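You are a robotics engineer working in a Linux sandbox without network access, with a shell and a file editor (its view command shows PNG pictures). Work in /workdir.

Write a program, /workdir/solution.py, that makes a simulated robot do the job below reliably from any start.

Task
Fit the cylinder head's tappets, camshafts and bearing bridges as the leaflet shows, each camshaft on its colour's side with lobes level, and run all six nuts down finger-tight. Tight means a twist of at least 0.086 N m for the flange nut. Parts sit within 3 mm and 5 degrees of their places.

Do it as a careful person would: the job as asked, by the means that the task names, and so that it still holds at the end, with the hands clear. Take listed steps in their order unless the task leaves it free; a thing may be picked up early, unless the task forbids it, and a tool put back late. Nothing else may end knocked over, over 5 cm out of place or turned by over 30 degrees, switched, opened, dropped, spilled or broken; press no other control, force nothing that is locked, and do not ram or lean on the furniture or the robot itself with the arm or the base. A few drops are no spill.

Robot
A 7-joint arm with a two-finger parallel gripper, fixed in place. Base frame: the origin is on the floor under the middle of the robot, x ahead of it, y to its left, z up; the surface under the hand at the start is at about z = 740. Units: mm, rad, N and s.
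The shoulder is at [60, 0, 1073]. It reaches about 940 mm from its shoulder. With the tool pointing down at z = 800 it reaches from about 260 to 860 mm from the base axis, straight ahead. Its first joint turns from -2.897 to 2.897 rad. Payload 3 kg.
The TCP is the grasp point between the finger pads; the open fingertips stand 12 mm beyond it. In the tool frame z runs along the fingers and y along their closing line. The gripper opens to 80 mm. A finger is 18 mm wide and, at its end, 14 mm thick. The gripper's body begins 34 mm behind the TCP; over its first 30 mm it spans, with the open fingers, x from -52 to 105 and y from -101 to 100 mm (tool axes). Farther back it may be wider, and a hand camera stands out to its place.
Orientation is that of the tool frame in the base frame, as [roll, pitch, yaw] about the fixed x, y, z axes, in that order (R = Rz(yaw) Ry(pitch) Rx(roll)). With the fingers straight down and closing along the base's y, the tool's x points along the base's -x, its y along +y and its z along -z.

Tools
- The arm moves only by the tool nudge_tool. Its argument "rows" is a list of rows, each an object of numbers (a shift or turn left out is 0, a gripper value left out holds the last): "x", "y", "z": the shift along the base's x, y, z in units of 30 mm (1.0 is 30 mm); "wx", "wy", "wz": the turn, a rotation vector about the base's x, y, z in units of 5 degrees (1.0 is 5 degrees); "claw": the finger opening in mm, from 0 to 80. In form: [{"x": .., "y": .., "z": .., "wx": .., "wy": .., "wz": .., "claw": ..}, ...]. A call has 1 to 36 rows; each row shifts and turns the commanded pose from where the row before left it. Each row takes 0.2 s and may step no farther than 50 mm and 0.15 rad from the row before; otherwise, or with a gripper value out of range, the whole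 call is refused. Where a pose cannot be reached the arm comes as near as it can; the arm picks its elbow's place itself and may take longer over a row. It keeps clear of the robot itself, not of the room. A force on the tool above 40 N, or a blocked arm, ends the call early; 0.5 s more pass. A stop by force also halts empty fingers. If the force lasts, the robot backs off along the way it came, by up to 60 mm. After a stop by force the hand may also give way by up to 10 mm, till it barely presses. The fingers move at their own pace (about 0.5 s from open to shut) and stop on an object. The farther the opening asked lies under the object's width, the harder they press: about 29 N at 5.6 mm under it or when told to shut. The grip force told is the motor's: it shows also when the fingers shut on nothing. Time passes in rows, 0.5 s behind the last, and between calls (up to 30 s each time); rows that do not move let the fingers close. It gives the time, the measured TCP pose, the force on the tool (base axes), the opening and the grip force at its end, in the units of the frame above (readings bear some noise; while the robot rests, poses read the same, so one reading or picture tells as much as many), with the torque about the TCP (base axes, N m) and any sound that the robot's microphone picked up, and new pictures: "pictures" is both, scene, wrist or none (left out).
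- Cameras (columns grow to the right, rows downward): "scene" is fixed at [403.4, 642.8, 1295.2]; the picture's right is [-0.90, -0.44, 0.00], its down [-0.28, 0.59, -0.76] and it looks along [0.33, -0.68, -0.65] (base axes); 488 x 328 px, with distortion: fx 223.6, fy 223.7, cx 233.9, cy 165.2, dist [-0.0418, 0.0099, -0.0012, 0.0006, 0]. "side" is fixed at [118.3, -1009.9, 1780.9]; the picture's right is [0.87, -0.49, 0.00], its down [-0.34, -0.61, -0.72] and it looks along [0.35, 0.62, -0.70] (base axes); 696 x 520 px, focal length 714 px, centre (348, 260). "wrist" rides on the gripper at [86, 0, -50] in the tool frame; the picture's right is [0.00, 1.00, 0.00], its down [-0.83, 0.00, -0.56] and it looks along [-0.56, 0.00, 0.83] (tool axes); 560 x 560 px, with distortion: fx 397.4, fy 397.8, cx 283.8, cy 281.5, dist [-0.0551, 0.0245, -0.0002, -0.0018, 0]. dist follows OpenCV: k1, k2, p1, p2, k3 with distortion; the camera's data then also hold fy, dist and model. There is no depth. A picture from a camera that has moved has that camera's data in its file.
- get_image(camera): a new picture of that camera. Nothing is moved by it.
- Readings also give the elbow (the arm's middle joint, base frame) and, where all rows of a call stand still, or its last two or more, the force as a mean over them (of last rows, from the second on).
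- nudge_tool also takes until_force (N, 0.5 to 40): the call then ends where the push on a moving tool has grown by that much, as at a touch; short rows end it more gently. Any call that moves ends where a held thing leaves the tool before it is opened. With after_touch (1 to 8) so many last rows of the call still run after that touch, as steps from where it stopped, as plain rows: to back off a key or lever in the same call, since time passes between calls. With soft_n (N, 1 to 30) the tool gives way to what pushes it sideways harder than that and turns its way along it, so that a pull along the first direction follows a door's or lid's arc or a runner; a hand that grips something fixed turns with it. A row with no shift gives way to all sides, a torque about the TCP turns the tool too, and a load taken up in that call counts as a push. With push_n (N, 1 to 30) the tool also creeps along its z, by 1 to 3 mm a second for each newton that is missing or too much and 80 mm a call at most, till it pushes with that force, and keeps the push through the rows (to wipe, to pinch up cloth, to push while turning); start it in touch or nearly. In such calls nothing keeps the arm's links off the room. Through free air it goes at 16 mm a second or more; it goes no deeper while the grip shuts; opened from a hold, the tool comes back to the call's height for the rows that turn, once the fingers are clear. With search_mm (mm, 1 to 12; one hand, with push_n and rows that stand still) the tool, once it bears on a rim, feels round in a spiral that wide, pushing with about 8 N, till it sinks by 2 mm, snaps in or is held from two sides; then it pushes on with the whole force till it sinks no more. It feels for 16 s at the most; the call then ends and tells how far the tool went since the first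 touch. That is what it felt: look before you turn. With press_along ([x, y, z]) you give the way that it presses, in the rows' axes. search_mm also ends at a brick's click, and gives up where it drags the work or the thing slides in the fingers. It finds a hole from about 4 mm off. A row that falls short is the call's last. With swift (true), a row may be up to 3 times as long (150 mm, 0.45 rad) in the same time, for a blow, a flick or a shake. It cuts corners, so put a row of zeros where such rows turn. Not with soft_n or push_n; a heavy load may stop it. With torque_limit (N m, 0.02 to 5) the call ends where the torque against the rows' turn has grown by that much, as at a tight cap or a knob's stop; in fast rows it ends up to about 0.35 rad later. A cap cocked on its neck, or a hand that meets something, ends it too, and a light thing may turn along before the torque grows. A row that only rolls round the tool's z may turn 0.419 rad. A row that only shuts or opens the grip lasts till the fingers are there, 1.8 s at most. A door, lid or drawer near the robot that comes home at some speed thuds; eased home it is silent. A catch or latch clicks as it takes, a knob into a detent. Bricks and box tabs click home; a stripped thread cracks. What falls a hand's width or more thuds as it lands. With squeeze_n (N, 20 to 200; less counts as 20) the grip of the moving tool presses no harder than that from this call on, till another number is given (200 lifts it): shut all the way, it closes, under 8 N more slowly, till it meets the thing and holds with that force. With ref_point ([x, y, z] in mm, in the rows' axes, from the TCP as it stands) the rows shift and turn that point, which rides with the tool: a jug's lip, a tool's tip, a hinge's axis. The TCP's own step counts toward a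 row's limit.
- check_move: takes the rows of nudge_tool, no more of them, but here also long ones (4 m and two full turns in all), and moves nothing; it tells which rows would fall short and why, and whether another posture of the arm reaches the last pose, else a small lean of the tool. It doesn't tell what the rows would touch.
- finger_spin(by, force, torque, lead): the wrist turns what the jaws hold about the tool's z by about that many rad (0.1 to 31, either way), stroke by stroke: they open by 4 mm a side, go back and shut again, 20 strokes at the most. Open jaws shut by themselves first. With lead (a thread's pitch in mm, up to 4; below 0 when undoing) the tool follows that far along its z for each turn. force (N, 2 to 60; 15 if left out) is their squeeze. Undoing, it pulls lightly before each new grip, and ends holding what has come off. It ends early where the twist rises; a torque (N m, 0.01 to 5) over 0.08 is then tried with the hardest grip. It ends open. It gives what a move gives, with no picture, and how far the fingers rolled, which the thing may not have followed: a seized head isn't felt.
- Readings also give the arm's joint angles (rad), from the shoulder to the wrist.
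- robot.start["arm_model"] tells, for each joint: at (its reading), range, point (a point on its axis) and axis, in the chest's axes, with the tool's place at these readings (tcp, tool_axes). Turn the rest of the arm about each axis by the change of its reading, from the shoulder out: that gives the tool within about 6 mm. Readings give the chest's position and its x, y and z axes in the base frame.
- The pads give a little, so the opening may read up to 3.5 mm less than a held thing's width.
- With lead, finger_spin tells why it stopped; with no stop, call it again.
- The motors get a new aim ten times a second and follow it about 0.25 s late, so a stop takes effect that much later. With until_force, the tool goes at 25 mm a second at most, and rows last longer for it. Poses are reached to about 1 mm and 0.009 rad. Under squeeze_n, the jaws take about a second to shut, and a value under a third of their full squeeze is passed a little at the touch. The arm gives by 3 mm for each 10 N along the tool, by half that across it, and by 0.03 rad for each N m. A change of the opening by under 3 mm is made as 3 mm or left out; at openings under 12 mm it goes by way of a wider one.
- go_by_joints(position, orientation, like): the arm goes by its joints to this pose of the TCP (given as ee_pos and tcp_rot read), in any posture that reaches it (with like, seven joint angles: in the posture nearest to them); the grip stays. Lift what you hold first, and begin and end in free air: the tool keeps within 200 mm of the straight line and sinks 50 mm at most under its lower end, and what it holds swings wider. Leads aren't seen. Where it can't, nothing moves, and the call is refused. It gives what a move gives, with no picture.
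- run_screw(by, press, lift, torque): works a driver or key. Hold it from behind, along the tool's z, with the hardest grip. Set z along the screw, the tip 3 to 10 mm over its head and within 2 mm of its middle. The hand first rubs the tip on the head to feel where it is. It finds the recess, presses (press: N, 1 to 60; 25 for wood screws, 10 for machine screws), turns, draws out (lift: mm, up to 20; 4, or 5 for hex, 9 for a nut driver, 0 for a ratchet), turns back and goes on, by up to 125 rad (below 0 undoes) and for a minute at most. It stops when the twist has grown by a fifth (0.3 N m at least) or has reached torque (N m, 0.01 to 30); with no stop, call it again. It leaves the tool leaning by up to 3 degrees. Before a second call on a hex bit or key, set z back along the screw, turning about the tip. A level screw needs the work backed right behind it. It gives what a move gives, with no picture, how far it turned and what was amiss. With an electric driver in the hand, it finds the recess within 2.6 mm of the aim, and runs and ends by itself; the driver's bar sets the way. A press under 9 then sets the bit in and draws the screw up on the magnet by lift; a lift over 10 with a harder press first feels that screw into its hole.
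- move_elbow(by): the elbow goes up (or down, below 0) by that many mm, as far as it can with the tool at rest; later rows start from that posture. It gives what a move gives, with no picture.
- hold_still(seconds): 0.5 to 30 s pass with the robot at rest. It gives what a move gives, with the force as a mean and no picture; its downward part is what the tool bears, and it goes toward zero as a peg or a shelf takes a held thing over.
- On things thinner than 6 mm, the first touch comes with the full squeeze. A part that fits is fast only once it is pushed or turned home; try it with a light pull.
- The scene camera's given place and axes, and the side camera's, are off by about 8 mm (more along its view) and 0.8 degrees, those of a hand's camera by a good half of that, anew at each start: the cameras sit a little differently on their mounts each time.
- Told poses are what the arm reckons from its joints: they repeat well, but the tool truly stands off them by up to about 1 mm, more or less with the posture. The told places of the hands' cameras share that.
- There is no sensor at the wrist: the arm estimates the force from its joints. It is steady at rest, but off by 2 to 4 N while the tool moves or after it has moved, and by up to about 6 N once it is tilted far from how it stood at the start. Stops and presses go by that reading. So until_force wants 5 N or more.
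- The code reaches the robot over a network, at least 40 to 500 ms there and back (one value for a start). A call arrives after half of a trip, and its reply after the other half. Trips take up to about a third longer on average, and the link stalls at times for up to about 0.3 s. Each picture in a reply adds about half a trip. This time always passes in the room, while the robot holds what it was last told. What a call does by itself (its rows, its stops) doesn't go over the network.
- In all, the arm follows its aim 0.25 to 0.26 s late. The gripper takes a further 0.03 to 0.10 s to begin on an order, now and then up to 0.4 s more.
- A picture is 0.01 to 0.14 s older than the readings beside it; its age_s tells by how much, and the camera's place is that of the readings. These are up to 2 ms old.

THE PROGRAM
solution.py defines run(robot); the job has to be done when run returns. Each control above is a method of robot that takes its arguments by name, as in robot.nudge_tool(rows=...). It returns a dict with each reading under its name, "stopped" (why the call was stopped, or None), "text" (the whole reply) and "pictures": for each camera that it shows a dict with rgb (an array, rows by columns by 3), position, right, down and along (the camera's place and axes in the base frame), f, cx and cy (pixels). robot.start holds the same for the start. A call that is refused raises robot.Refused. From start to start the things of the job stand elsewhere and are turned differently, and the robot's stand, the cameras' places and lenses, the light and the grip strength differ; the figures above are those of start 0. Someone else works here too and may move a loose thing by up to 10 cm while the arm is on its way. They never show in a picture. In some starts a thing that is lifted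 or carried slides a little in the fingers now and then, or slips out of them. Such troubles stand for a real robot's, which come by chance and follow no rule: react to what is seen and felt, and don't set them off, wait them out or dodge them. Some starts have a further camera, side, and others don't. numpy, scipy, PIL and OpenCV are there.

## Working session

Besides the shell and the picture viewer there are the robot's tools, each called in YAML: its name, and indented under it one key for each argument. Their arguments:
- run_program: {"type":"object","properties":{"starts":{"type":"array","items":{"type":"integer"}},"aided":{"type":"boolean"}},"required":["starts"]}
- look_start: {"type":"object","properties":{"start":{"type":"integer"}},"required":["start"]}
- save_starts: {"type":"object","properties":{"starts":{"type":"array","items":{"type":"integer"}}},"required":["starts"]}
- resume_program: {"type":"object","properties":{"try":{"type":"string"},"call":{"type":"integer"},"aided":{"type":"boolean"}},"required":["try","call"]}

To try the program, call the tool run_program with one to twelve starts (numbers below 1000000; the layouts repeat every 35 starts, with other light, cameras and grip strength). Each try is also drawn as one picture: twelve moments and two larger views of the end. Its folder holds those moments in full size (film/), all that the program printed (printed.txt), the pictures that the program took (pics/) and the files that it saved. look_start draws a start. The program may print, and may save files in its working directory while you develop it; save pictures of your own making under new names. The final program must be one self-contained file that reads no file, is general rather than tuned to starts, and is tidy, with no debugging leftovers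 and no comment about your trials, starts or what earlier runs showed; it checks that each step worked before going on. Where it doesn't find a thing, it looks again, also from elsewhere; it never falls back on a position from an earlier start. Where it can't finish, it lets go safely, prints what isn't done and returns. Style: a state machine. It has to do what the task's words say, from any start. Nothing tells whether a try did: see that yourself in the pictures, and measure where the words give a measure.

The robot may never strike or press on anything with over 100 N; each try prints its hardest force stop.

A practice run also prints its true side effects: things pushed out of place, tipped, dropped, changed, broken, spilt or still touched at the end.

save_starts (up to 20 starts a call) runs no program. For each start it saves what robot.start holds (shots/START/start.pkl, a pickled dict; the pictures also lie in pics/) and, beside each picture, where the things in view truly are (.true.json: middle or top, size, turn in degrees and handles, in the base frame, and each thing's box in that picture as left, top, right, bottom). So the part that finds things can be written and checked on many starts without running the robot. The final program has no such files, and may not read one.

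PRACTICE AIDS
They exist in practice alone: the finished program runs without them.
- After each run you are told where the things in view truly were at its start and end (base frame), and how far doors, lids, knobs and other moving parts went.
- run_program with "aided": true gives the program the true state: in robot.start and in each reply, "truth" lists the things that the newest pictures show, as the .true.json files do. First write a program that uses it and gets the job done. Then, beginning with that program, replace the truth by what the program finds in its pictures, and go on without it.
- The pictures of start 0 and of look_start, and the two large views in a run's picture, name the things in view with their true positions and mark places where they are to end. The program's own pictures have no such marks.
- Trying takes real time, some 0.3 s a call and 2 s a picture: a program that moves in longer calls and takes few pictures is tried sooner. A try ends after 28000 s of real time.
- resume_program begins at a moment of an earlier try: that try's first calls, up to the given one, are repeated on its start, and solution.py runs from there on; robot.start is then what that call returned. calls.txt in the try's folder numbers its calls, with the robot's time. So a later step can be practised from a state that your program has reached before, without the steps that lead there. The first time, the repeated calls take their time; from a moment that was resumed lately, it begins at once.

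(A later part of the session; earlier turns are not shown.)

```bash
cd /workdir && cat src/f_bench.py
```

```text
# ---------------------------------------------------------------- what is known of the bench, and planning on it

HOME = 2.4, 3.5    # a part within so many mm and degrees of its seat counts as being in it


class Bench:
    """The head, the parts and the other things as they were last seen."""

    FRONT = -175    # how far in front of the head's middle parts may be put

    def __init__(self, arm, head):
        self.arm, self.head = arm, head
        self.seats = leaflet_seats()
        self.loose, self.others, self.racks = [], [], {}
        self.shunned = []    # tool poses at which something has gone wrong
        self.missed = []     # (kind, place) where a part wasn't seen or gripped as expected

    @property
    def level(self):
        return at(self.head)[2] - 100

    def over_top(self, points):
        """Which points are over the stretch of the bench on which parts may lie."""
        x, y, _ = carried(inv(self.head), points).T
        return (np.abs(x) < 600) & (y > -236) & (y < 330)

    def wanted(self, kind):
        return sum(seat.kind is kind and not seat.filled for seat in self.seats)

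    def next_seats(self):
        """The empty seats of the first step of the leaflet that isn't done."""
        empty = [seat for seat in self.seats if not seat.filled]
        return [seat for seat in empty if seat.step == empty[0].step]

    def misses(self, part):
        return sum(kind is part.kind and norm(place - at(part.pose)) < 10 for kind, place in self.missed)

    def likeliest(self, parts):
        return sorted((part for part in parts if self.misses(part) < 5),
                      key=lambda part: 0.25 * self.misses(part) - part.score)

    def candidates(self, kind):
        return self.likeliest(part for part in self.loose if part.kind is kind)[:self.wanted(kind)]

    def lacks(self, kind):
        return len(self.candidates(kind)) < self.wanted(kind)

    def fitted(self, but=None):
        """The head with what is in it, as (shape, pose) pairs."""
        return [(HEAD, self.head)] + [(seat.kind.shape, self.head @ seat.pose)
                                      for seat in self.seats if seat.filled and seat is not but]

    def way_out(self, body):
        """The shortest level shift that brings a part's points out from under the head and the sprockets."""
        roof = Terrain(bodies_of(self.fitted()))
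        ways = carried(shift(*-at(self.head)) @ self.head, [X, -X, Y, -Y])
        steps = (length * way for length in range(0, 50, 5) for way in ways if body[:, 2].min() < TABLE + 20)
        return next((step for step in steps if roof.height(body + step, 2).max() < TABLE + 20), 0 * Z)

    def terrain(self, but=None, near=None):
        placed = self.fitted() + [(part.kind.shape, part.pose) for part in self.loose if part is not but]
        if near is not None:
            placed[1:] = [(shape, pose) for shape, pose in placed[1:] if norm(at(pose) - near) < shape.radius + 280]
        racks = [body for pose in self.racks.values() for body in corners_of(RACK, pose)]
        return Terrain(self.others + racks + bodies_of(placed))

    def update(self, views, centre, half):
        """Replaces what was known of the loose parts in a square by what the pictures show there."""
        blinds = [carried(self.head, HEAD_BULK)]
        found, gone = [], []
        fixed = Terrain([body for body in self.others if body[:, 2].max() > self.level + 60] + blinds)
        for kind in (kind for kind in KINDS if views and self.wanted(kind)):
            plan = Plan(views, (*centre[:2], self.level + kind.rest + kind.face), half, kind.step, blinds)
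            gone += [part for part in self.loose if part.kind is kind and not part.fallen
                     and plan.covers(at(part.pose), kind.shape.radius / 2)]
            for score, pose in plan.seek(kind.shape, shift(z=self.level + kind.rest), kind.yaws, self.wanted(kind) + 4):
                if score > kind.score and self.over_top(at(pose)) and fixed.height(at(pose)) < self.level + 5:
                    found.append(Part(kind, pose, score))
        gone = [part for part in gone
                if not any(new.kind is part.kind and norm(at(new.pose) - at(part.pose)) < 13 for new in found)]
        self.loose = [part for part in self.loose if part not in gone]
        for part in sorted(found, key=lambda part: -part.score - part.kind.shape.radius / 60):
            if not any(overlap(part, other) for other in self.loose):
                self.loose.append(part)
        self.refine(views, [part for part in self.loose if part in found])
        for kind in CAMSHAFT_KINDS.values():
            for part in self.candidates(kind):
                self.racks.setdefault(kind, part.pose)

    def refine(self, views, parts):
        """Fits parts that lie as laid out onto their edges. A camshaft's grey hub tells which way round it is."""
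        covers = self.fitted()
        for part in parts:
            kind = part.kind
            part.pose[2, 3] = self.level + kind.rest
            fits = [fit(kind.shape, part.pose @ turn(yaw * Z), views, (3, 3, 0, 0, 0, kind.slew), (4, 3, 2, 2), covers)
                    for yaw in ((0, np.pi) if kind.rolls_in_seat else (0,))]
            part.pose = best_first((quality + 0.5 * greyness(carried(pose, HUB), views, covers), pose)
                                   for pose, quality in fits)[0][1]

    def places(self, kind, centre, half, step):
        """The points in a square on which a fallen part, or a mark of a long one, may rest."""
        grid = np.mgrid[-half:half:step, -half:half:step, 0:1].reshape(3, -1).T + centre
        terrain = self.terrain()
        grid = grid[self.over_top(grid) & (Terrain(self.others).height(grid) < TABLE + 1)]
        if not kind.long:
            layers = [(grid, terrain.height(grid, berth)) for berth in (0, 8)]
        else:
            layers = [(grid[z < terrain.height(grid, 100) + 20], z) for z in np.arange(TABLE, TABLE + 190, 7)]
        places = np.unique(np.concatenate([np.c_[cells[:, :2], z + 0 * cells[:, 2]] for cells, z in layers]), axis=0)
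        for shape, pose in self.fitted() + [(part.kind.shape, part.pose) for part in self.loose]:
            if shape.radius < 30:
                places = places[norm(places - at(pose), axis=1) > shape.radius]
            elif shape is kind.shape:
                places = places[norm(places[:, None] - carried(pose, kind.marks), axis=2).min(1) > 25]
        return places

    def strays(self, kind, views, centre, half, lead=None):
        """Seeks a part that isn't where it is thought to be, and may lie in any way. Returns the likeliest few.

        `lead` is a pose that has been seen from afar, and that the pictures now show from close by.
        """
        if not views:
            return []
        fine = lead is not None
        step = kind.step * (0.6 if fine and not kind.long else 1)
        covers = self.fitted()
        found = best_first(sweep(kind.stances, self.places(kind, centre, half, 1.4 * step), views, step, covers))
        if kind.long:
            found = paired(kind, found)
        found += [(1 if fine else 0.6, shift(z=height) @ self.head @ seat.pose)
                  for seat in self.seats for height in np.arange(0, kind.entry, 4)
                  if seat.kind is kind and not seat.filled and norm((at(self.head @ seat.pose) - centre)[:2]) < half]
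        found += [(0.8, lead)] * fine
        parts = []
        for score, pose in found:
            freedom = (3, 3, 3, 0.2, 0.03, 0.03) if kind.long else (2, 2, 2, 0.1, 0.1, 0.1)
            pose, quality = fit(kind.shape, pose, views, freedom, (6, 4, 3, 2, 2), covers)
            parts.append(Part(kind, pose, 2 * quality + score, fallen=True))
        known = [part.pose for part in self.loose if part.kind is kind]
        known += [pose for shape, pose in covers if shape is kind.shape]
        distinct = []
        for part in self.likeliest(parts):
            if all(norm(at(part.pose) - at(pose)) > 12 for pose in known):
                known.append(part.pose)
                distinct.append(part)
        return [part for part in distinct[:6] if part.score > 1.2]

    def adopt(self, part):
        """Takes note of a part that has been measured: either it has gone home in a seat, or it is loose."""
        kind = part.kind
        for seat in self.seats:
            off = inv(self.head @ seat.pose) @ part.pose
            if seat.kind is kind and not seat.filled and kind.is_in(shift(z=-at(off)[2]) @ off, 3.5, 10):
                part.seat = seat
                seat.filled = kind is not NUT_KIND and kind.is_in(off, *HOME)
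        settled = kind.settled(part.pose, self.level)
        moved = carried(settled, kind.shape.corners) - carried(part.pose, kind.shape.corners)
        if alike(part.pose, settled, 2.5, 8 * DEG) and norm(moved, axis=1).max() < 6:
            part.pose, part.fallen = settled, settled[2, 2] < 0.9
        if not (part.seat and part.seat.filled):
            self.loose.append(part)

    def effort(self, tool, terrain, opening):
        """What speaks against a tool pose: the arm's strain and the nearness of things. Infinite if it won't do."""
        strain = self.arm.strain(tool)
        if strain == np.inf or self.arm.stretch(shift(z=50) @ tool) < self.arm.SHORTEST - 26:
            return np.inf
        points = self.arm.bulk(tool, hand_points(opening))
        fines = ((0, np.inf), (2, 4), (4, 2), (6, 1), (10, 0.4))
        strain += 3 * sum(alike(tool, other, 25, 12 * DEG) for other in self.shunned)
        return strain + next((fine for berth, fine in fines if terrain.headroom(points, berth) < 0.5), 0)

    def holds(self, kind, pose, grasp, terrain, opening):
        """The (effort, tool pose) pairs of a grasp on a part, one for each of its like poses that will do."""
        turns = heading(pose[2]) + np.arange(0, 360, 15) * DEG if grasp.slack else kind.turns
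        tools = [pose @ turn(angle * Z) @ grasp.tool for angle in turns]
        level = min(abs(tool[2, 1]) for tool in tools) + 0.15
        holds = [(self.effort(tool, terrain, opening), tool) for tool in tools
                 if tool[2, 2] < -np.cos(56 * DEG) and abs(tool[2, 1]) < level]
        return [hold for hold in holds if hold[0] < np.inf]

    def easiest(self, holds, near):
        twist = self.arm.twist(near)
        return min(((effort + 0.2 * abs(self.arm.twist(tool) - twist), tool) for effort, tool in holds),
                   key=lambda hold: hold[0], default=(np.inf, None))

    def pick(self, part, grasp, terrain):
        holds = self.holds(part.kind, part.pose, grasp, terrain, part.kind.to_take(grasp))
        effort, tool = self.easiest(holds, self.arm.aim)
        if part.fallen and tool is not None:
            effort += 0.3 * lean_cost(np.arccos(min(1, -tool[2, 2])) / DEG)
        return effort + grasp.cost + 0.5 * (self.misses(part) + (not part.measured)), tool

    def direct_move(self, parts, seats):
        """The easiest move that brings one of the parts straight to one of the seats, or None."""
        round_head = self.terrain(near=at(self.head))

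        @cache
        def placings(seat, grasp):
            raised = shift(z=seat.kind.drop) @ self.head @ seat.pose
            return self.holds(seat.kind, raised, grasp, round_head, seat.kind.to_leave(grasp))

        best, least = None, np.inf
        for part in parts:
            terrain = self.terrain(but=part, near=at(part.pose))
            use = 'roll' if part.seat and part.kind.rolls_in_seat and not part.fallen else 'fit'
            for grasp in part.kind.grasps:
                if grasp.use != use or grasp.cost >= least:
                    continue
                cost, pick = self.pick(part, grasp, terrain)
                for order, seat in enumerate(seats):
                    if seat.kind is part.kind and part.seat in (None, seat) and cost < least:
                        effort, place = self.easiest(placings(seat, grasp), pick)
                        total = cost + 0.5 * effort + 0.3 * order
                        if total < least:
                            best, least = Move(total, part, grasp, pick, shift(z=-seat.kind.drop) @ place, seat), total
        return best

    def easy(self, kind, pose, grasps, terrain):
        """Whether a part at a pose can well be taken by one of the grasps."""
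        return any(effort < 1.5 for grasp in grasps
                   for effort, _ in self.holds(kind, pose, grasp, terrain, kind.to_take(grasp)))

    def clear(self, body, terrain, berth):
        """Whether a part's points are over a free stretch of the bench."""
        return (terrain.height(body, berth).max() < TABLE + 1
                and carried(inv(self.head), body)[:, 1].min() > self.FRONT - 45)

    def set_aside(self, part, grasp, pick, terrain):
        """The tool's pose that puts a part down at the nearest clear and easy place, or None."""
        kind = part.kind
        rest = shift(z=kind.rest) if grasp.rest is None else grasp.rest
        spots = carried(self.head, lattice(range(-385, 386, 35), range(self.FRONT + 35, 106, 35), [-100]))
        for _, place in self.missed:
            spots = spots[norm(spots - place, axis=1) > 30]
        for spot in spots[np.argsort(norm(spots - at(part.pose), axis=1))]:
            poses = [flat(*spot, yaw * DEG) @ rest for yaw in range(0, 360, 30)]
            for pose in sorted(poses, key=lambda pose: abs(self.arm.twist(pose @ grasp.tool) - self.arm.twist(pick))):
                left = kind.settled(pose, self.level) if grasp.slack else pose
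                if (self.clear(carried(pose, kind.shape.skin), terrain, 30 if part.fallen else 14)
                        and self.effort(pose @ grasp.tool, terrain, kind.to_leave(grasp)) < 1.5
                        and self.easy(kind, left, kind.onward(grasp.tilt), terrain)):
                    return pose @ grasp.tool
        return None

    def slid(self, part, grasp, pick, terrain):
        """The tool's pose that drags or pushes a part along the bench till it can be lifted, or None."""
        kind, lifts = part.kind, part.kind.lifts(grasp.tilt)
        outwards = unit((at(pick) - at(part.pose)) * [1, 1, 0])
        body = carried(part.pose, kind.shape.skin)
        drags = product((0, 0.35, -0.35, 0.7, -0.7), (0, 25, -25, 50, -50, 80, -80, 110, -110))
        for veer, slant in [(0, 180)] if grasp.use == 'push' else drags:
            way = carried(turn(slant * DEG * Z), outwards)
            for length in range(10, 170, 10):
                step = shift(*way * length) @ turn(veer * length * DEG * Z, at(pick))
                if (terrain.height(carried(step, body)).max() > TABLE + 1
                        or at(inv(self.head) @ step @ part.pose)[1] < self.FRONT
                        or self.effort(step @ pick, terrain, kind.to_leave(grasp)) == np.inf):
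                    break
                if self.easy(kind, step @ part.pose, lifts, terrain):
                    return step @ pick
        return None

    def toppled(self, part, grasp, pick, terrain):
        """The tool's pose that has drawn a lying bridge over by its upper edge, or None if there is no room."""
        way = 26 * unit(pick[:3, 2] * (-1, -1, 0))
        body = carried(part.pose, part.kind.shape.skin)
        if (terrain.height(np.r_[body, body + way], 2).max() > TABLE + 1
                or carried(inv(self.head), at(part.pose) + way)[1] < self.FRONT
                or self.effort(shift(*way - 14 * Z) @ pick, terrain, 0) == np.inf):
            return None
        return shift(*way) @ pick

    def wipe(self, part, terrain):
        """The easiest move that draws a small part from the head with the shut fingertips on its top, or None."""
        def remoteness(point):
            return (np.abs(carried(inv(self.head), point)[:2]) - (109, 88)).max()

        body = carried(part.pose, part.kind.shape.skin)
        top = np.r_[at(part.pose)[:2], body[:, 2].max() + 1]
        moves = []
        for yaw, pitch, beyond in product(range(0, 360, 15), (58, 48, -30), (0.4, 0.2, 0)):
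            lean = hand(heading(self.head[:, 0]) + yaw * DEG, pitch * DEG)
            way = unit(lean[:3, 2] * (-1, -1, 0))
            pick = shift(*top - beyond * part.kind.width / 2 * way) @ lean @ shift(np.copysign(9.5, pitch), 0, -12)
            place, gain = shift(*45 * way) @ pick, remoteness(top + 45 * way) - remoteness(top)
            if gain > 20 and terrain.height(body + 25 * way).max() < min(TABLE + 20, body[:, 2].min() + 3):
                cost = 30 - 4 * beyond - gain / 15 + self.effort(pick, terrain, 0) + self.effort(place, terrain, 0)
                moves.append(Move(cost, part, Grasp(inv(part.pose) @ pick, cost, 'wipe'), pick, place))
        return min((move for move in moves if move.cost < np.inf), key=lambda move: move.cost, default=None)

    def move_aside(self, part):
        """The easiest move that brings a part to where it can be taken upright, or nearer to that; else None."""
        kind, terrain = part.kind, self.terrain(but=part)
        laid_out = not (part.fallen or part.seat)
        if laid_out and (kind.rolls_in_seat or self.easy(kind, part.pose, kind.onward(0), terrain)):
            return None
        grasps = kind.rescues if kind.rolls_in_seat else kind.grasps + (kind.rescues if part.fallen else [])
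        picks = sorted(((*self.pick(part, grasp, terrain), grasp) for grasp in grasps), key=lambda pick: pick[0])
        for cost, pick, grasp in picks[:12]:
            if cost < np.inf:
                ending = {'drag': self.slid, 'push': self.slid, 'tip': self.toppled}.get(grasp.use, self.set_aside)
                place = ending(part, grasp, pick, terrain)
                if place is not None:
                    return Move(cost + 5, part, grasp, pick, place)
        return None if kind.long else self.wipe(part, terrain)

    def rescue(self):
        """A move that takes a bridge off the studs, or from where the sprockets are going to overhang it; or None."""
        shafts = [(seat.kind.shape, self.head @ seat.pose) for seat in self.seats if seat.kind.rolls_in_seat]
        later = Terrain(bodies_of(self.fitted() + shafts))
        grasps = [grasp for grasp in BRIDGE_KIND.grasps if grasp.use == 'fit']
        for part in self.candidates(BRIDGE_KIND):
            if part.seat or all(self.pick(part, grasp, later)[0] > 6 for grasp in grasps):
                if move := self.move_aside(part):
                    return move
        return None

    def move_for(self, parts, seats):
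        moves = [self.direct_move(parts, seats)]
        if moves[0] is None or moves[0].cost > 7:
            moves += [self.move_aside(part) for part in parts if part.seat is None]
        return min(filter(None, moves), key=lambda move: move.cost, default=None)

    def best_move(self, seats):
        """The easiest move that fills one of the seats, or else prepares for that; None if there is none."""
        parts = [part for kind in dict.fromkeys(seat.kind for seat in seats) for part in self.candidates(kind)]
        return ((self.rescue() if seats[0].kind.rolls_in_seat else None)
                or self.move_for([part for part in parts if part.fallen], seats)
                or self.move_for([part for part in parts if not part.fallen], seats))

    def viewpoints(self, target, distance, pitches, twist, lowest, aside):
        """Tool poses from which the hand camera sees a target, best first: near the given twist and first pitch."""
        terrain, options = self.terrain(), []
        for yaw in np.arange(0, 360, 15) * DEG:
            for (order, pitch), farther in product(enumerate(pitches), (0, 70, 140) if distance < 300 else (0,)):
                camera = hand(yaw, pitch * DEG) @ MOUNT
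                eye = target + aside * camera[:3, 0] - (distance + farther) * unit(camera[:3, 2] - 0.07 * camera[:3, 1])
                tool = shift(*(eye - at(camera))) @ hand(yaw, pitch * DEG)
                points = self.arm.bulk(tool, hand_points(80))
                if terrain.headroom(points, 14) > 15 and points[:, 2].min() > lowest:
                    cost = (self.arm.strain(tool) + 0.5 * order + 0.8 * abs(self.arm.twist(tool) - twist)
                            + farther / 200 + 3 * (not terrain.in_sight(target, eye)))
                    options.append((cost, len(options), tool))
        return [tool for cost, _, tool in sorted(options) if cost < np.inf]


def bodies_of(placed):
    """The corners of all the solids of (shape, pose) pairs."""
    return [body for shape, pose in placed for body in corners_of(shape.solids, pose)]


def overlap(part, other):
    """Whether two parts would take the same place."""
    def within(a, b):
        below = carried(inv(b.pose), (at(a.pose) - 100 * Z)[None])
        return b.kind.shape.hides(below, carried(inv(b.pose), at(a.pose) + 200 * Z), 5)[0]

    return within(part, other) or within(other, part)


def paired(kind, marks):
    """The (score, pose) pairs of a long part that go with the best pairs among the (score, pose) pairs of its marks."""
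    span, pairs = norm(kind.marks[1] - kind.marks[0]), []
    for (one, first), (other, second) in product(marks, marks):
        way = at(second) - at(first)
        along = unit(way * [1, 1, 0])
        if abs(norm(way) - span) < 9 and min(abs(along @ first[:3, 1]), abs(along @ second[:3, 1])) > 0.9:
            pairs.append(((one + other) / 2, at(first), at(second)))
    best, count = [], max(4, 12 // len(kind.rolls))
    for score, *ends in best_first(pairs):
        if len(best) < count and all(norm(np.subtract(ends, others)) > 15 for _, *others in best):
            best.append((score, *ends))
    return [(score, pose) for score, *ends in best for pose in kind.through(*ends)]
```

```bash
cd /workdir && sed -n 1,290p src/g_job.py
```

```text
# ---------------------------------------------------------------- the job

class State(Enum):
    FIND_HEAD = auto()
    CALIBRATE = auto()
    SURVEY = auto()
    CHOOSE = auto()
    APPROACH = auto()
    GRASP = auto()
    SLIDE = auto()
    WIPE = auto()
    CARRY = auto()
    SET_DOWN = auto()
    ALIGN = auto()
    INSERT = auto()
    FASTEN = auto()
    UNDO = auto()
    LEVEL = auto()
    VERIFY = auto()
    INSPECT = auto()
    PUT_BACK = auto()
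    LOOK_AGAIN = auto()
    SEARCH = auto()
    EXAMINE = auto()
    WITHDRAW = auto()
    DONE = auto()


ABOVE_ALL = TABLE + 305    # the hand stays higher than this until it has seen what stands on the bench
TORQUE = 0.14              # N m, to which the nuts are run down
THREAD, RUN = 1.25, 7.5    # the studs' pitch, and how far a nut goes down on them
SURVEYED = ((300, 80), (260, -130), (100, 270), (-120, 270), (-260, 110), (-320, -100))


class Job:
    """The state machine. Each state has a method of its name, which returns the next state."""

    def __init__(self, robot):
        self.robot, self.arm = robot, Arm(robot)
        self.correction = np.eye(4)
        self.bench = self.move = None
        self.head_views = []
        self.step = None                     # of the leaflet
        self.leads = []                      # where a fallen part may lie
        self.searches = self.setbacks = 0    # since a part was last fitted

    def run(self):
        state = State.FIND_HEAD
        while state is not State.DONE:
            note('==', state.name)  #dev
            try:
                state = getattr(self, state.name.lower())()
            except self.robot.Refused as refusal:
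                print(f'The robot refused a call: {refusal}')
                self.arm.aim = self.arm.measured()
                state = State.DONE if state is State.WITHDRAW else State.WITHDRAW

    # ------------------------------------------------------------ seeing and moving

    def look(self):
        return View(self.robot.get_image(camera='wrist')['pictures']['wrist'], self.arm.opening, self.correction)

    def holds(self):
        return self.arm.reply['gripper_force'] > 5 and self.arm.opening > 9

    def travel(self, goal, opening=None, then=()):
        """Takes the hand, and what it holds, to a pose from which it can go on through the poses `then`."""
        arm, terrain = self.arm, self.bench.terrain()
        points = hand_points(round(max(arm.opening, opening or 0)))
        if self.holds():
            points = np.r_[points, carried(self.move.held, self.move.part.kind.shape.skin)]
        arm.unfold(terrain, points)
        if (arm.skewed() or arm.flipped()) and not self.holds():
            arm.square_up(terrain, points)
            note('squared', arm.reply['joint angles'])  #dev
        way = arm.route(goal, terrain, points)
        if way is None or not arm.reaches(way + list(then)):
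            note('no way', way is None, at(goal), np.array(attitude(goal)) / DEG, arm.stretch(goal), arm.twist(goal), arm.reply['joint angles'])  #dev
            return False
        if len(way) > 1 and terrain.headroom(arm.bulk(goal, points), 6) < 0:    # it ends close beside something
            return arm.follow(way[:-1], claw=opening) and arm.feel(goal, 10, 5, 0) < 3
        return arm.follow(way, claw=opening)

    def look_at(self, target, distance, pitches, twist=None, lowest=0.0, aside=0.0):
        """A list with one picture of a target, or an empty one if the arm can't get there."""
        twist = self.arm.twist(self.arm.aim) if twist is None else twist * DEG
        for tool in self.bench.viewpoints(target, distance, pitches, twist, lowest, aside)[:12:2]:
            if self.travel(tool, 80):
                return [self.look()]
        return []

    def look_round(self, target, distance, pitches, lowest):
        """Pictures of a target from three sides."""
        nearest = np.copysign(115, self.arm.twist(self.arm.aim))
        return [view for twist in (nearest, 0, -nearest)
                for view in self.look_at(target, distance, pitches, twist, lowest)]

    def measure_held(self, view):
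        """Finds how the part sits in the fingers, if the picture shows that well."""
        move, kind = self.move, self.move.part.kind
        starts = twists(x=(0, -3, 3), z=(0, -3, 3, 7), pitch=(0, -7, 7, -14, 14) if kind.long else (0,))
        pose, quality = best_fit(kind.shape, view.tool @ move.held, [view], kind.sway, starts, (), view.tool, 0.012)
        note('held', kind.name, f'q{quality:.2f}', six(inv(view.tool) @ pose @ move.grasp.tool), 'w', self.arm.opening)  #dev
        keep('held', view, [(kind.shape, pose)], prior=view.tool @ move.held)  #dev
        if quality > kind.sure and not move.grasp.slack:
            move.held = inv(view.tool) @ pose

    def head_in(self, view, covers):
        """The head's pose as a picture shows it. This takes out the arm's error in its present posture."""
        head = self.bench.head
        pose, quality = fit(HEAD, head, [view], (1, 1, 0.7, 0, 0, 0.002), CLOSING_IN, covers + self.bench.fitted()[1:])
        note('head', f'q{quality:.2f}', six(inv(head) @ pose))  #dev
        return pose if quality > 0.3 and alike(pose, head, 3.5, 0.02) else head

    def seen_in(self, seat):
        """Looks at a seat. Returns the pose of what is in it relative to the seat, or None if that doesn't show."""
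        bench, kind, view = self.bench, seat.kind, self.look()
        seated = self.head_in(view, [(kind.shape, bench.head @ seat.pose)]) @ seat.pose
        starts = twists(z=(0, 3, 6), roll=(0, -8, 8, -16, 16) if kind.rolls_in_seat else (0,),
                        yaw=(0, -20, 20) if kind is NUT_KIND else (0,))
        pose, quality = best_fit(kind.shape, seated, [view], kind.rattle, starts, bench.fitted(but=seat))
        note('verify', kind.name, f'q{quality:.2f}', six(inv(seated) @ pose), tilts())  #dev
        keep('verify', view, [(kind.shape, pose)], prior=seated)  #dev
        return inv(seated) @ pose if quality > kind.sure else None

    def gap(self):
        """How high the tool is over where it has the part in its place."""
        return at(self.arm.measured())[2] - at(self.move.place)[2]

    def let_go(self):
        """Opens the fingers and draws them off along their faces, so that they don't hook the part."""
        move, arm, kind = self.move, self.arm, self.move.part.kind
        arm.grip(kind.to_leave(move.grasp))
        across = arm.aim[:3, 1]
        off = shift(*20 * unit(Z - across[2] * across)) @ arm.aim
        arm.follow([off, shift(z=kind.peek) @ arm.aim], 15)

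    def lost(self):
        """The part is no longer in the fingers, and it isn't known how it lies."""
        part = self.move.part
        part.pose, part.fallen = self.arm.aim @ self.move.held, True
        self.step = None
        note('LOST', part.kind.name, at(inv(self.bench.head) @ part.pose))  #dev
        return State.LOOK_AGAIN

    def missed(self):
        """The part wasn't seen or gripped as expected."""
        part = self.move.part
        part.fallen |= self.bench.misses(part) > 0
        self.bench.missed.append((part.kind, at(part.pose)))
        note('MISSED', part.kind.name, at(inv(self.bench.head) @ part.pose))  #dev
        return State.LOOK_AGAIN

    # ------------------------------------------------------------ finding the things

    def find_head(self):
        def sighting(view, centre=(200, 0, DECK), half=750, step=4):
            found = Plan([view], centre, half, step).seek(HEAD, shift(z=DECK), np.arange(0, 360, 6) * DEG, 1)
            return found[0] if found else (0, shift(500, 0, DECK))

        def guesses():
            views = [View(picture, self.arm.opening if camera == 'wrist' else None)
                     for camera, picture in self.robot.start['pictures'].items()]
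            yield from best_first(map(sighting, views))
            for bearing in (0, 45, 90, -45, -90):
                ahead = carried(turn(bearing * DEG * Z), (560, 0, DECK))
                yield from map(sighting, self.look_at(ahead, 450, (26, 18, 10), 0, ABOVE_ALL))

        for score, guess in guesses():
            self.bench = Bench(self.arm, guess)
            for view in self.look_at(at(guess), 380, (30, 22, 14), -120, ABOVE_ALL) if score > 0.4 else ():
                note('guess', score, at(guess))  #dev
                score, self.bench.head = sighting(view, at(guess), 260, 3)
                note('seen', score, at(self.bench.head))  #dev
                if score > 0.6:
                    return State.CALIBRATE
        print('The cylinder head was not found.')
        return State.WITHDRAW

    def calibrate(self):
        head = self.bench.head
        for twist, aside, pitches in ((-130, 95, (30, 22, 14)), (-70, -95, (14, 22, 30)), (0, 0, (34, 26, 18)),
                                      (70, 95, (14, 22, 30)), (130, -95, (30, 22, 14))):
            self.head_views += self.look_at(at(head), 325, pitches, twist, ABOVE_ALL, aside)
        if len(self.head_views) < 3:
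            return State.WITHDRAW
        self.bench.head, self.correction = calibrate(reconcile(head, self.head_views), [], self.head_views, CLOSING_IN)
        note('cal', six(self.bench.head), six(self.correction))  #dev
        return State.SURVEY

    def survey(self):
        bench = self.bench
        views = [view for x, y in SURVEYED
                 for view in self.look_at(carried(bench.head, (x, y, -90)), 430, (32, 24, 16, 8), None, ABOVE_ALL)]
        bench.others = corners_of(other_things(self.head_views + views, bench.head), bench.head)
        bench.update(views, at(bench.head), 540)
        marks = [(kind.shape, part.pose) for kind in TAPPET_KINDS.values() for part in bench.candidates(kind)]
        bench.head, self.correction = calibrate(bench.head, marks, self.head_views + views, (6, *CLOSING_IN, 2, 1.5))
        note('cal', six(bench.head), six(self.correction))  #dev
        bench.refine(views, bench.loose)
        for view in self.head_views: keep('cal', view, [(HEAD, bench.head)])  #dev
        for view in views: keep('survey', view, [(p.kind.shape, p.pose) for p in bench.loose], head=bench.head, others=bench.others)  #dev
        inventory(bench)  #dev
        return State.CHOOSE

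    # ------------------------------------------------------------ taking a part

    def choose(self):
        seats = self.bench.next_seats()
        if not seats or seats[0].step != self.step:
            return State.INSPECT
        seats = [seat for seat in seats if seat.failures < 6]
        if not seats or self.setbacks > 14:
            return State.WITHDRAW
        self.move = self.bench.best_move(seats)
        if self.move is None:
            return State.SEARCH if self.searches < 3 else State.WITHDRAW
        m = self.move; note('move', m.part.kind.name, at(inv(self.bench.head) @ m.part.pose), m.grasp.use, f'c{m.cost:.1f}', np.array(attitude(m.pick)) / DEG, '->', at(m.seat.pose) if m.seat else f'aside {m.grasp.tilt} {at(inv(self.bench.head) @ m.goal)}', np.array(attitude(inv(self.bench.head) @ m.place)) / DEG)  #dev
        return State.APPROACH

    def approach(self):
        move, bench = self.move, self.bench
        part, kind = move.part, move.part.kind
        if not self.travel(shift(z=kind.peek) @ move.pick, kind.to_take(move.grasp), [move.pick]):
            stopped = self.arm.reply['stopped']
            bench.shunned += [move.pick] * (4 if stopped else 1)
            self.setbacks += 0.5
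            return State.LOOK_AGAIN if stopped else State.CHOOSE
        if move.grasp.use == 'wipe':
            return State.WIPE
        view = self.look()
        starts = twists(x=(0, -3, 3), y=(0, -3, 3), yaw=(0, 20, -20) if kind is NUT_KIND and not part.fallen else (0,))
        if part.fallen:
            pivot, freedom = shift(*at(part.pose)), (2, 2, 0.5, 0.01, 0.01, 0.03)
        else:
            pivot, freedom = part.pose, (3, 3, 0.7 * (not part.measured), 0.04 * kind.rolls_in_seat, 0, kind.slew)
        pose, quality = best_fit(kind.shape, part.pose, [view], freedom, starts, bench.fitted(), pivot)
        note('peek', f'q{quality:.2f}', six(inv(part.pose) @ pose))  #dev
        keep('peek', view, [(kind.shape, pose)], prior=part.pose)  #dev
        if quality < kind.sure * (0.6 if part.fallen else 1):
            edges = carried(part.pose, kind.shape.curves[:, 0])
            hidden = view.shows(edges, bench.fitted()).sum() < 0.4 * view.shows(edges).sum()
            return State.GRASP if hidden else self.missed()
        as_planned = part.measured or alike(pose, part.pose, 3, 4 * DEG)
        move.pick = pose @ inv(part.pose) @ move.pick
        part.pose, part.measured = pose, True
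        return State.GRASP if as_planned else State.CHOOSE

    def grasp(self):
        move, arm = self.move, self.arm
        part, kind = move.part, move.part.kind
        over = shift(z=kind.peek) @ move.pick
        arm.follow([over])
        short = arm.feel(move.pick, 8, 5, 2.5)
        note('down', short, six(inv(move.pick) @ arm.measured()))  #dev
        if short < 2.5:
            arm.settle(move.pick)
            note('settled', six(inv(move.pick) @ arm.measured()))  #dev
            if move.grasp.shut:
                return State.SLIDE if move.grasp.use == 'push' else State.WIPE
            arm.grip(0)
            note('grip', arm.opening, arm.reply['gripper_force'])  #dev
            if self.holds() and abs(arm.opening - kind.width - move.grasp.bulge) < 2.5 + move.grasp.slack:
                self.bench.loose.remove(part)
                move.held = shift(*at(inv(arm.measured()) @ move.pick) * (1, 0, 1)) @ move.held
                if kind is NUT_KIND and part.seat:
                    return State.FASTEN
                return {'drag': State.SLIDE, 'roll': State.LEVEL}.get(move.grasp.use, State.CARRY)
            arm.grip(kind.to_take(move.grasp))
        arm.follow([over], 15)
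        self.bench.shunned.append(move.pick)
        return self.missed()

    def slide(self):
        move, arm = self.move, self.arm
        arm.feel(move.place, 12, 5, 10)
        move.part.pose = arm.aim @ move.held
        if move.grasp.use == 'push':
            arm.follow([shift(*4 * unit(at(move.pick) - at(move.place))) @ arm.aim])
        self.let_go()
        return State.LOOK_AGAIN

    def wipe(self):
        """Bears on a part with the fingertips and draws them along: a small part follows, and a bridge tips over."""
        move, arm = self.move, self.arm
        force, stride = (10, 2) if move.grasp.use == 'tip' else (7, 4)
        if arm.feel(move.pick, 8, 5, 4) < 4:
            arm.feel(shift(z=-8) @ move.pick, force - 2, 1, 8)
            note('pressed', at(arm.measured()) - at(move.pick), arm.reply['force'])  #dev
            arm.follow([move.place @ inv(move.pick) @ arm.aim], stride, push_n=force, press_along=[0, 0, -1])
```

```bash
cd /workdir && sed -n 290,540p src/g_job.py
```

```text
            arm.follow([move.place @ inv(move.pick) @ arm.aim], stride, push_n=force, press_along=[0, 0, -1])
            note('wiped', at(arm.measured()) - at(move.place), arm.reply['force'])  #dev
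        self.bench.shunned.append(move.pick)
        move.part.pose, move.part.fallen = move.goal, True
        arm.rise(move.part.kind.peek, 15)
        return State.LOOK_AGAIN

    def carry(self):
        move, arm, kind = self.move, self.arm, self.move.part.kind
        out = self.bench.way_out(carried(arm.aim @ move.held, kind.shape.skin))
        if out.any():
            note('draw out', out)  #dev
            arm.feel(shift(*out + 5 * Z) @ arm.aim, 10, 5, 50)
        arm.rise(kind.peek - 15, 10)
        if not self.holds():
            return self.lost()
        self.measure_held(self.look())
        goal = move.goal @ inv(move.held)
        arrived = self.travel(shift(z=kind.entry + 7 if move.seat else 20) @ goal, then=[goal])
        if not self.holds():
            return self.lost()
        if not arrived:
            self.bench.shunned.append(move.place)
            return State.PUT_BACK
        return State.ALIGN if move.seat else State.SET_DOWN

    def set_down(self):
        move, arm, part = self.move, self.arm, self.move.part
        self.measure_held(self.look())
        place = move.goal @ inv(move.held)
        arm.follow([shift(z=20) @ place], 15)
        if self.holds():
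            arm.feel(shift(z=-2) @ place, 6, 2, 5)
        note('set down', six(inv(place) @ arm.measured()), arm.reply['force'])  #dev
        if not self.holds():
            return self.lost()
        self.let_go()
        self.setbacks += 1
        part.pose, part.measured = move.goal, False
        if part.fallen:
            self.leads = [part]
            return State.EXAMINE
        self.bench.loose.append(part)
        return State.CHOOSE

    # ------------------------------------------------------------ fitting it

    def align(self):
        move, arm, kind = self.move, self.arm, self.move.part.kind
        for _ in range(4):
            view = self.look()
            self.measure_held(view)
            head = self.head_in(view, [(kind.shape, view.tool @ move.held)])
            move.place = head @ inv(self.bench.head) @ move.goal @ inv(move.held)
            wanted = shift(z=kind.entry + 7) @ move.place
            error = wanted @ inv(view.tool)
            aside = norm((carried(error, at(view.tool @ move.held)) - at(view.tool @ move.held))[:2])
            note('align', six(inv(view.tool) @ wanted), aside)  #dev
            keep('align', view, [(HEAD, head), (kind.shape, view.tool @ move.held)], head=self.bench.head)  #dev
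            move.bias = arm.aim @ inv(view.tool)
            if aside < 0.6 and norm(turn_of(error)) < 0.012:
                break
            arm.follow([move.bias @ wanted], 10)
            if not self.holds():
                return self.lost()
        return State.INSERT

    def insert(self):
        move, arm, kind = self.move, self.arm, self.move.part.kind
        arm.feel(shift(z=kind.drop or -2) @ move.bias @ move.place, kind.push, 2, 4.5)
        note('insert', 'gap', self.gap(), six(inv(move.place) @ arm.measured()), arm.reply['force'])  #dev
        if (self.gap() > kind.lodged or kind is NUT_KIND) and self.holds():
            arm.press(8, search_mm=3)
            note('search', 'gap', self.gap(), six(inv(move.place) @ arm.measured()), arm.reply['stopped'])  #dev
        if self.gap() > kind.lodged and self.holds():
            keep('stuck', self.look(), [])  #dev
            move.seat.failures += 1
            arm.follow([shift(z=kind.entry + 7) @ move.place], 10)
            if not self.holds():
                return self.lost()
            return State.ALIGN if move.seat.failures % 3 else State.PUT_BACK
        if kind is NUT_KIND:
            return State.FASTEN if self.holds() else self.lost()
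        self.let_go()
        return State.VERIFY

    def fasten(self):
        move, arm, height = self.move, self.arm, RUN
        move.place, move.held = move.place @ move.held @ move.grasp.tool, inv(move.grasp.tool)
        if move.part.seat:    # it was found on its stud
            height = np.clip(at(move.part.pose)[2] - at(move.goal)[2], 0, RUN)
            move.place, move.part.seat = shift(z=-height) @ move.pick, None
        arm.grip(NUT_KIND.to_leave(move.grasp))
        for _ in range(6):
            over_stud = shift(*at(move.place) + height * Z) @ hand(attitude(arm.aim)[0])
            arm.follow([over_stud], 5)
            arm.settle(over_stud)
            rolled = arm.spin(by=31, force=20, torque=TORQUE, lead=THREAD)
            height = max(0, height - rolled * THREAD / (2 * np.pi))
            note('spin', f'rolled {rolled:.1f} left {height:.1f} gap', self.gap(), six(inv(move.place) @ arm.measured())[:18], arm.reply['stopped'])  #dev
            if 'twist' in (arm.reply['stopped'] or ''):
                if height > 3.5:
                    break
                arm.rise(NUT_KIND.peek, 15)
                return State.VERIFY
        return State.UNDO

    def undo(self):
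        """Takes off a nut that has jammed before it was down, or that doesn't get tight."""
        move, arm = self.move, self.arm
        move.seat.failures += 1
        for _ in range(3):
            arm.spin(by=-31, force=20, lead=-THREAD)
            note('undo', arm.reply['fingers rolled'], 'gap', self.gap(), arm.opening, arm.reply['gripper_force'], arm.reply['stopped'])  #dev
            if self.holds():
                move.goal = flat(*at(move.goal), heading((arm.aim @ move.held)[:, 0]))
                arm.rise(NUT_KIND.entry, 10)
                break
        return State.ALIGN if self.holds() else self.lost()

    def level(self):
        """Rolls a camshaft in its seat till its lobes are level."""
        move, arm = self.move, self.arm
        self.measure_held(self.look())
        shaft = arm.measured() @ move.held
        roll = turn_of(inv(move.goal) @ shaft)[0]
        note('level', roll / DEG, tilts())  #dev
        arm.follow([turn(-roll * move.goal[:3, 0], at(shaft)) @ arm.aim])
        self.let_go()
        return State.VERIFY

    def verify(self):
        seat = self.move.seat
        off = self.seen_in(seat)
        if off is None or not seat.kind.is_in(off, *HOME):
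            seat.failures += 1
            return self.lost()
        seat.filled = True
        self.searches = self.setbacks = 0
        return State.CHOOSE

    def inspect(self):
        """Checks the camshafts after each step of the leaflet and after a mishap, as either may disturb them."""
        bench = self.bench
        bridged = bench.wanted(BRIDGE_KIND) < len(WALLS)
        for seat in bench.seats:
            kind, seated = seat.kind, bench.head @ seat.pose
            over = (shift(z=kind.peek) @ seated @ grasp.tool for grasp in kind.grasps if grasp.use == 'roll')
            if seat.filled and any(self.travel(tool, kind.width + kind.play) for tool in over):
                off = self.seen_in(seat)
                if (off is None or not kind.is_in(off, *HOME)) and not bridged and seat.failures < 4:
                    seat.filled, seat.failures = False, seat.failures + 1
                    self.leads, self.step = [Part(kind, seated, fallen=True)], None
                    return State.EXAMINE
                if off is not None and abs(turn_of(off)[0]) > (2.7 + 0.4 * seat.failures) * DEG:
                    seat.filled, seat.failures = False, seat.failures + 1
                    bench.loose.append(Part(kind, seated @ off, score=3, seat=seat))
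        seats = bench.next_seats()
        if seats and seats[0].step > LAST_STEP:  #dev
            return State.WITHDRAW  #dev
        if not seats:
            return State.WITHDRAW
        self.step = seats[0].step
        return State.CHOOSE

    # ------------------------------------------------------------ when a part isn't where it should be

    def put_back(self):
        move, part = self.move, self.move.part
        move.seat, move.goal, part.fallen = None, move.pick @ inv(move.grasp.tool), True
        if not self.travel(shift(z=20) @ move.goal @ inv(move.held)):
            now = self.arm.aim @ move.held
            move.goal = shift(z=-self.bench.terrain().headroom(carried(now, part.kind.shape.skin), 0)) @ now
        return State.SET_DOWN if self.holds() else self.lost()

    def look_again(self):
        bench, part, kind = self.bench, self.move.part, self.move.part.kind
        self.setbacks += 1
        spot = np.r_[at(part.pose)[:2], bench.level + 15]
        lowest = DECK + 60 + kind.shape.radius
        if part.fallen:
            self.arm.grip(max(self.arm.opening, kind.width + 6))
            self.arm.rise(max(0.0, lowest + 20 - at(self.arm.aim)[2]), 20)
        views = self.look_round(spot, 300 + 1.3 * kind.shape.radius, (24, 16, 32, 8), lowest)
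        known = bench.loose = [other for other in bench.loose if other is not part]
        bench.update(views, spot, 260)
        if part.fallen:    # what has newly turned up of its kind may lie in any way
            bench.loose = [new for new in bench.loose
                           if new.kind is not kind or any(norm(at(new.pose) - at(old.pose)) < 8 for old in known)]
        self.leads = [part] if part.fallen and bench.misses(part) else []
        if part.fallen or bench.lacks(kind):
            self.leads += bench.strays(kind, views, spot, 220)
        for view in views: keep('again', view, [(p.kind.shape, p.pose) for p in bench.loose + self.leads[:1]], **snapshot(self, kind, spot))  #dev
        inventory(bench, self.leads)  #dev
        return State.EXAMINE if part.fallen or self.leads else State.CHOOSE

    def search(self):
        bench = self.bench
        self.searches += 1
        twist = 100 * np.cos(2 * self.searches)
        spots = carried(bench.head, [(x, 0.8 * y, -90) for x, y in SURVEYED + ((0, -170), (0, 0))])
        views = [view for spot in spots for view in self.look_at(spot, 430, (16, 24, 8, 32), twist, ABOVE_ALL)]
        bench.update(views, at(bench.head), 540)
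        kinds = dict.fromkeys(seat.kind for seat in bench.next_seats())
        self.leads = [lead for kind in kinds if bench.lacks(kind)
                      for lead in bench.strays(kind, views, at(bench.head), 480)]
        for view in views: keep('search', view, [(p.kind.shape, p.pose) for p in bench.loose + self.leads[:1]], **snapshot(self, list(kinds)[0], at(bench.head)))  #dev
        inventory(bench, self.leads)  #dev
        return State.EXAMINE

    def examine(self):
        if not self.leads:
            return State.CHOOSE if self.searches else State.SEARCH
        bench, lead = self.bench, self.leads.pop(0)
        kind, radius = lead.kind, lead.kind.shape.radius
        bench.loose.append(lead)
        lowest = DECK + 60 + radius / 2 if kind.long else 0
        views = self.look_round(at(lead.pose), 150 + 1.1 * radius, (4, 14, 24, 34), lowest)
        bench.loose.remove(lead)
        found = bench.strays(kind, views, at(lead.pose), 25 + radius, lead.pose)
        note('examined', ' | '.join(f's{p.score:.2f} {at(inv(bench.head) @ p.pose)} t{np.arccos(p.pose[2, 2]) / DEG:.0f}' for p in found))  #dev
        for view in views: keep('examine', view, [(p.kind.shape, p.pose) for p in found[:1]], **snapshot(self, kind, at(lead.pose)))  #dev
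        if not found or found[0].score < kind.certain - 0.1 * self.searches:
            bench.missed.append((kind, at(lead.pose)))
            return State.EXAMINE
        bench.adopt(found[0])
        return State.CHOOSE

    # ------------------------------------------------------------ the end

    def withdraw(self):
        arm = self.arm
        if self.holds():
            arm.feel(shift(z=TABLE - at(arm.aim)[2]) @ arm.aim, 8, 5, 0)
            self.let_go()
        arm.rise(max(0.0, ABOVE_ALL + 30 - at(arm.aim)[2]))
        for seat in self.bench.seats:
            if not seat.filled:
                print(f'Not done: the {seat.kind.name} at {at(seat.pose)[:2]} mm from the middle of the head.')
        return State.DONE


def run(robot):
    watch(robot)  #dev
    Job(robot).run()
```

```bash
cd /workdir && grep -n "grip(" src/*.py; grep -n "BRIDGE\b" src/b_shapes.py | head; sed -n '/^BRIDGE/,/^$/p' src/b_shapes.py | head -20; sed -n '/^def hand_shape/,/^$/p' src/*.py | head -30; ls runs | tail -14; cat n
```

```text
src/d_arm.py:178:    def grip(self, opening):
src/g_job.py:133:        arm.grip(kind.to_leave(move.grasp))
src/g_job.py:261:            arm.grip(0)
src/g_job.py:269:            arm.grip(kind.to_take(move.grasp))
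src/g_job.py:382:        arm.grip(NUT_KIND.to_leave(move.grasp))
src/g_job.py:471:            self.arm.grip(max(self.arm.opening, kind.width + 6))
159:HEAD, BRIDGE, NUT = head_shape(), bridge_shape(), nut_shape()
def hand_shape(opening):
    half = opening / 2
    fingers = [Prism(hull(oblong(s * half, s * (half + 14), -9, 12), oblong(s * (half + 8), s * (half + 27), -40, -34)),
                     -9.5, 9.5, ALONG_X) for s in (-1, 1)]
    body = [Prism(hull(oblong(-40, -34, -21, 21), oblong(-105, -85, -32, 32)), -102, 102, ALONG_Y),
            Prism(hull([(-51, 96), (-68, 121), (-93, 104), (-76, 78)]), -22, 22, ALONG_Y),
            Prism(hull([(-68, 90), (-82, 96), (-114, 35), (-98, 30)]), -8, 8, ALONG_Y),
            block(-53, -28, -22, 22, -92, -44)]
    wrist = [Prism(hull(ring(46, corners=12), oblong(-38, 38, -118, 0)), -160, -104),
             Prism(ring(52, corners=12), -270, -160)]
    return fingers, body, wrist

040_start462
041_start452
042_start491
042_start494
042_start497
042_start500
042_start509
042_start511
042_start513
042_start515
042_start517
042_start518
042_start520
042_start522
#!/bin/bash
# n run from to : notes between robot times
awk -v a=${2:-0} -v b=${3:-99999} '$1>=a && $1<=b' /workdir/runs/$1/notes.txt | grep -v '==' | sed 's/the force on the tool changed.*/TOUCH/; s/  */ /g; s/\[ /[/g' | cut -c1-${4:-170}
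```

```bash
cd /workdir && sed -n '/^def bridge_shape/,/^$/p' src/b_shapes.py; grep -n "push" runs/042_start517/notes.txt | cut -c1-200; grep -n "down\|peek" runs/042_start517/notes.txt | sed -n 1,200p | awk '$3=="down" && $4>2.5' | cut -c1-160
```

```text
def bridge_shape():
    body = Prism(hull(ring(9, 0, -71, 32), ring(9, 0, 71, 32)), -11, 11)
    top, base = ([body.rim(z, 3)] + [circle(4.6, z, 1.2, 0, y) for y in STUDS] for z in (11, -11))
    base[0] = base[0][np.abs(np.abs(base[0][:, 0, 1]) - SIDES['blue']) > 11.2]
    notches = [ring(11.2, y, -11, 24)[12::-1] for y in sorted(SIDES.values())]
    base += [trace([(-9, *lip), (9, *lip)], 0.8, False) for notch in notches for lip in notch[::12]]
    sides = [(Z, top), (-Z, base)]
    profile = np.concatenate([[(-80, 11), (-80, -11)], *notches, [(80, -11), (80, 11)]])
    for side in (-1, 1):
        lines = [np.c_[side * 9.0 * (np.abs(line[:, 0]) < 75), line] for line in [profile] + notches]
        sides.append((side * X, [trace(line, 2, False) for line in lines]))
    spots = {'grey': [lattice((-5, 5), range(-60, 61, 10), [11])]}
    return Shape('bridge', [body], top, (), spots, sides=sides)

294:282 move bridge [-139.6  -32.8  -89. ] push c18.7 [-46.6 -30.    0. ] -> aside 0.0 [-141.6 -102.7  -89. ] [ -1.6 -30.    0. ]
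307:308 move bridge [-139.6  -32.7  -89. ] push c22.3 [-46.6 -30.    0. ] -> aside 0.0 [-141.6 -102.7  -89. ] [ -1.6 -30.    0. ]
327:396 move bridge [-139.5  -32.6  -89. ] push c25.1 [-46.6 -30.   -0. ] -> aside 0.0 [-141.5 -102.6  -89. ] [ -1.6 -30.   -0. ]
347:484 move bridge [-139.3  -32.6  -89. ] push c28.6 [-46.6 -30.   -0. ] -> aside 0.0 [-141.3 -102.5  -89. ] [ -1.6 -30.   -0. ]
367:573 move bridge [-139.3  -32.6  -89. ] push c32.1 [-46.6 -30.   -0. ] -> aside 0.0 [-141.3 -102.5  -89. ] [ -1.7 -30.   -0. ]
541:806 set down [-0.8  0.1 -1.4][ 0.1 -0.1 -0.3] [0.1, 0.7, -0.1]
788:1757 set down [-1.   0.  -2.3][-0.2 -0.2 -0.1] [-1.2, -0.7, 1.7]
```

```bash
cd /workdir && sed -n 290,385p runs/042_start517/notes.txt | grep -v "==" | cut -c1-190 | grep -v "^[0-9]*    " | head -70
```

```text
282   # 78 verify
282 move bridge [-139.6  -32.8  -89. ] push c18.7 [-46.6 -30.    0. ] -> aside 0.0 [-141.6 -102.7  -89. ] [ -1.6 -30.    0. ]
290 peek q0.80 [-1.2  0.   0.9][ 0.   0.  -0.8]
290   # 79 peek
295 down 16.52 [ -8.3   0.7 -14.3][-0.1 -0.2  0. ]
296 MISSED bridge [-138.4  -32.8  -88.1]
308   # 80 again
308   # 81 again
308   # 82 again
308   leads 
308 move bridge [-139.6  -32.7  -89. ] push c22.3 [-46.6 -30.    0. ] -> aside 0.0 [-141.6 -102.7  -89. ] [ -1.6 -30.    0. ]
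324 peek q0.69 [-1.3 -0.1  0.7][ 0.   0.  -1.2]
324   # 83 peek
328 down 17.85 [ -9.    1.1 -15.4][-0.  -0.   0.3]
329 MISSED bridge [-138.3  -32.7  -88.3]
343 squared [0.737, -0.353, 0.007, 2.138, 0.005, 1.353, -0.787]
355   # 84 again
355   # 85 again
355   # 86 again
355   have bridge 3 [-371.  -87.]1.58 [-276. -133.]1.54
355   leads s1.48 [-138.  -33.  -88.] t0 | s3.37 [-140.  -33.  -89.] t0 | s1.94 [-123.  -59.  -25.] t130 | s1.23 [-101.   -0.   52.] t4
396 examined s3.13 [-139.5  -32.6  -88.6] t0 | s1.69 [-108.7  -38.7    6.8] t90 | s1.63 [-103.9  -47.5   17.2] t47 | s1.59 [-100.7   -0.8   35.1] t1 | s1.54 [-99.5   0.6  57.9] t1
396   # 87 examine
396   # 88 examine
396   # 89 examine
396 move bridge [-139.5  -32.6  -89. ] push c25.1 [-46.6 -30.   -0. ] -> aside 0.0 [-141.5 -102.6  -89. ] [ -1.6 -30.   -0. ]
421 peek q0.73 [-1.1 -0.   0.9][-0.  0. -1.]
421   # 90 peek
425 down 17.84 [ -9.4   0.  -15.2][-0.1  0.2  0. ]
426 MISSED bridge [-138.4  -32.6  -88.1]
440   # 91 again
440   # 92 again
440   # 93 again
440   have bridge 3 [-371.  -87.]1.58 [-276. -133.]1.54
440   leads s3.13 [-138.  -33.  -88.] t0 | s3.37 [-140.  -33.  -89.] t0 | s1.89 [-122.  -59.  -23.] t90
479 squared [0.693, -0.351, 0.009, 2.138, 0.003, 1.349, -0.791]
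484 examined s3.22 [-139.3  -32.6  -88.6] t1 | s1.56 [-90.    0.9 -40.2] t40 | s1.45 [-100.1    0.    42.5] t0 | s1.43 [-98.3   7.3 -50. ] t90 | s1.39 [-99.6   0.8  62.2] t1
484   # 94 examine
484   # 95 examine
484   # 96 examine
484 move bridge [-139.3  -32.6  -89. ] push c28.6 [-46.6 -30.   -0. ] -> aside 0.0 [-141.3 -102.5  -89. ] [ -1.6 -30.   -0. ]
508 peek q0.76 [-1.2 -0.1  0.9][ 0.   0.  -0.9]
508   # 97 peek
512 down 17.43 [ -8.8  -0.2 -15. ][-0.3 -0.   0.2]
514 MISSED bridge [-138.1  -32.5  -88.1]
526 squared [0.705, -0.353, 0.014, 2.14, 0.0, 1.351, -0.791]
532   # 98 again
532   # 99 again
532   # 100 again
532   have bridge 3 [-371.  -87.]1.58 [-276. -133.]1.54
532   leads s3.22 [-138.  -33.  -88.] t0 | s3.33 [-140.  -33.  -89.] t0 | s1.92 [-121.  -54.  -19.] t90 | s1.91 [-124.  -62.  -29.] t51
573 examined s3.06 [-139.3  -32.6  -88.8] t0 | s1.66 [-106.9  -38.4    3.4] t90 | s1.62 [-100.5   -0.7   34.8] t1 | s1.55 [-103.3  -45.6   13. ] t90 | s1.50 [-99.4   0.7  58. ] t0
573   # 101 examine
573   # 102 examine
573   # 103 examine
573 move bridge [-139.3  -32.6  -89. ] push c32.1 [-46.6 -30.   -0. ] -> aside 0.0 [-141.3 -102.5  -89. ] [ -1.7 -30.   -0. ]
597 peek q0.79 [ 1.6 -0.1  0.9][-0.  -0.  -0.6]
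597   # 104 peek
601 down 0.00 [ 0.  -0.  -0.3][-0.4 -0.3  0. ]
601 settled [ 0.  -0.  -0.3][-0.4 -0.3  0. ]
616 squared [0.731, -0.351, 0.017, 2.136, 0.002, 1.354, -0.784]
629   # 105 again
629   # 106 again
629   # 107 again
629   leads 
629 move bridge [-141.1  -95.7  -89. ] drag c9.4 [42.8 -0.  -0. ] -> aside 0.0 [-141.4 -105.7  -89. ] [87.7 -0.  -0. ]
640 peek q0.93 [-0.2 -0.5  0.1][0. 0. 0.]
640   # 108 peek
```

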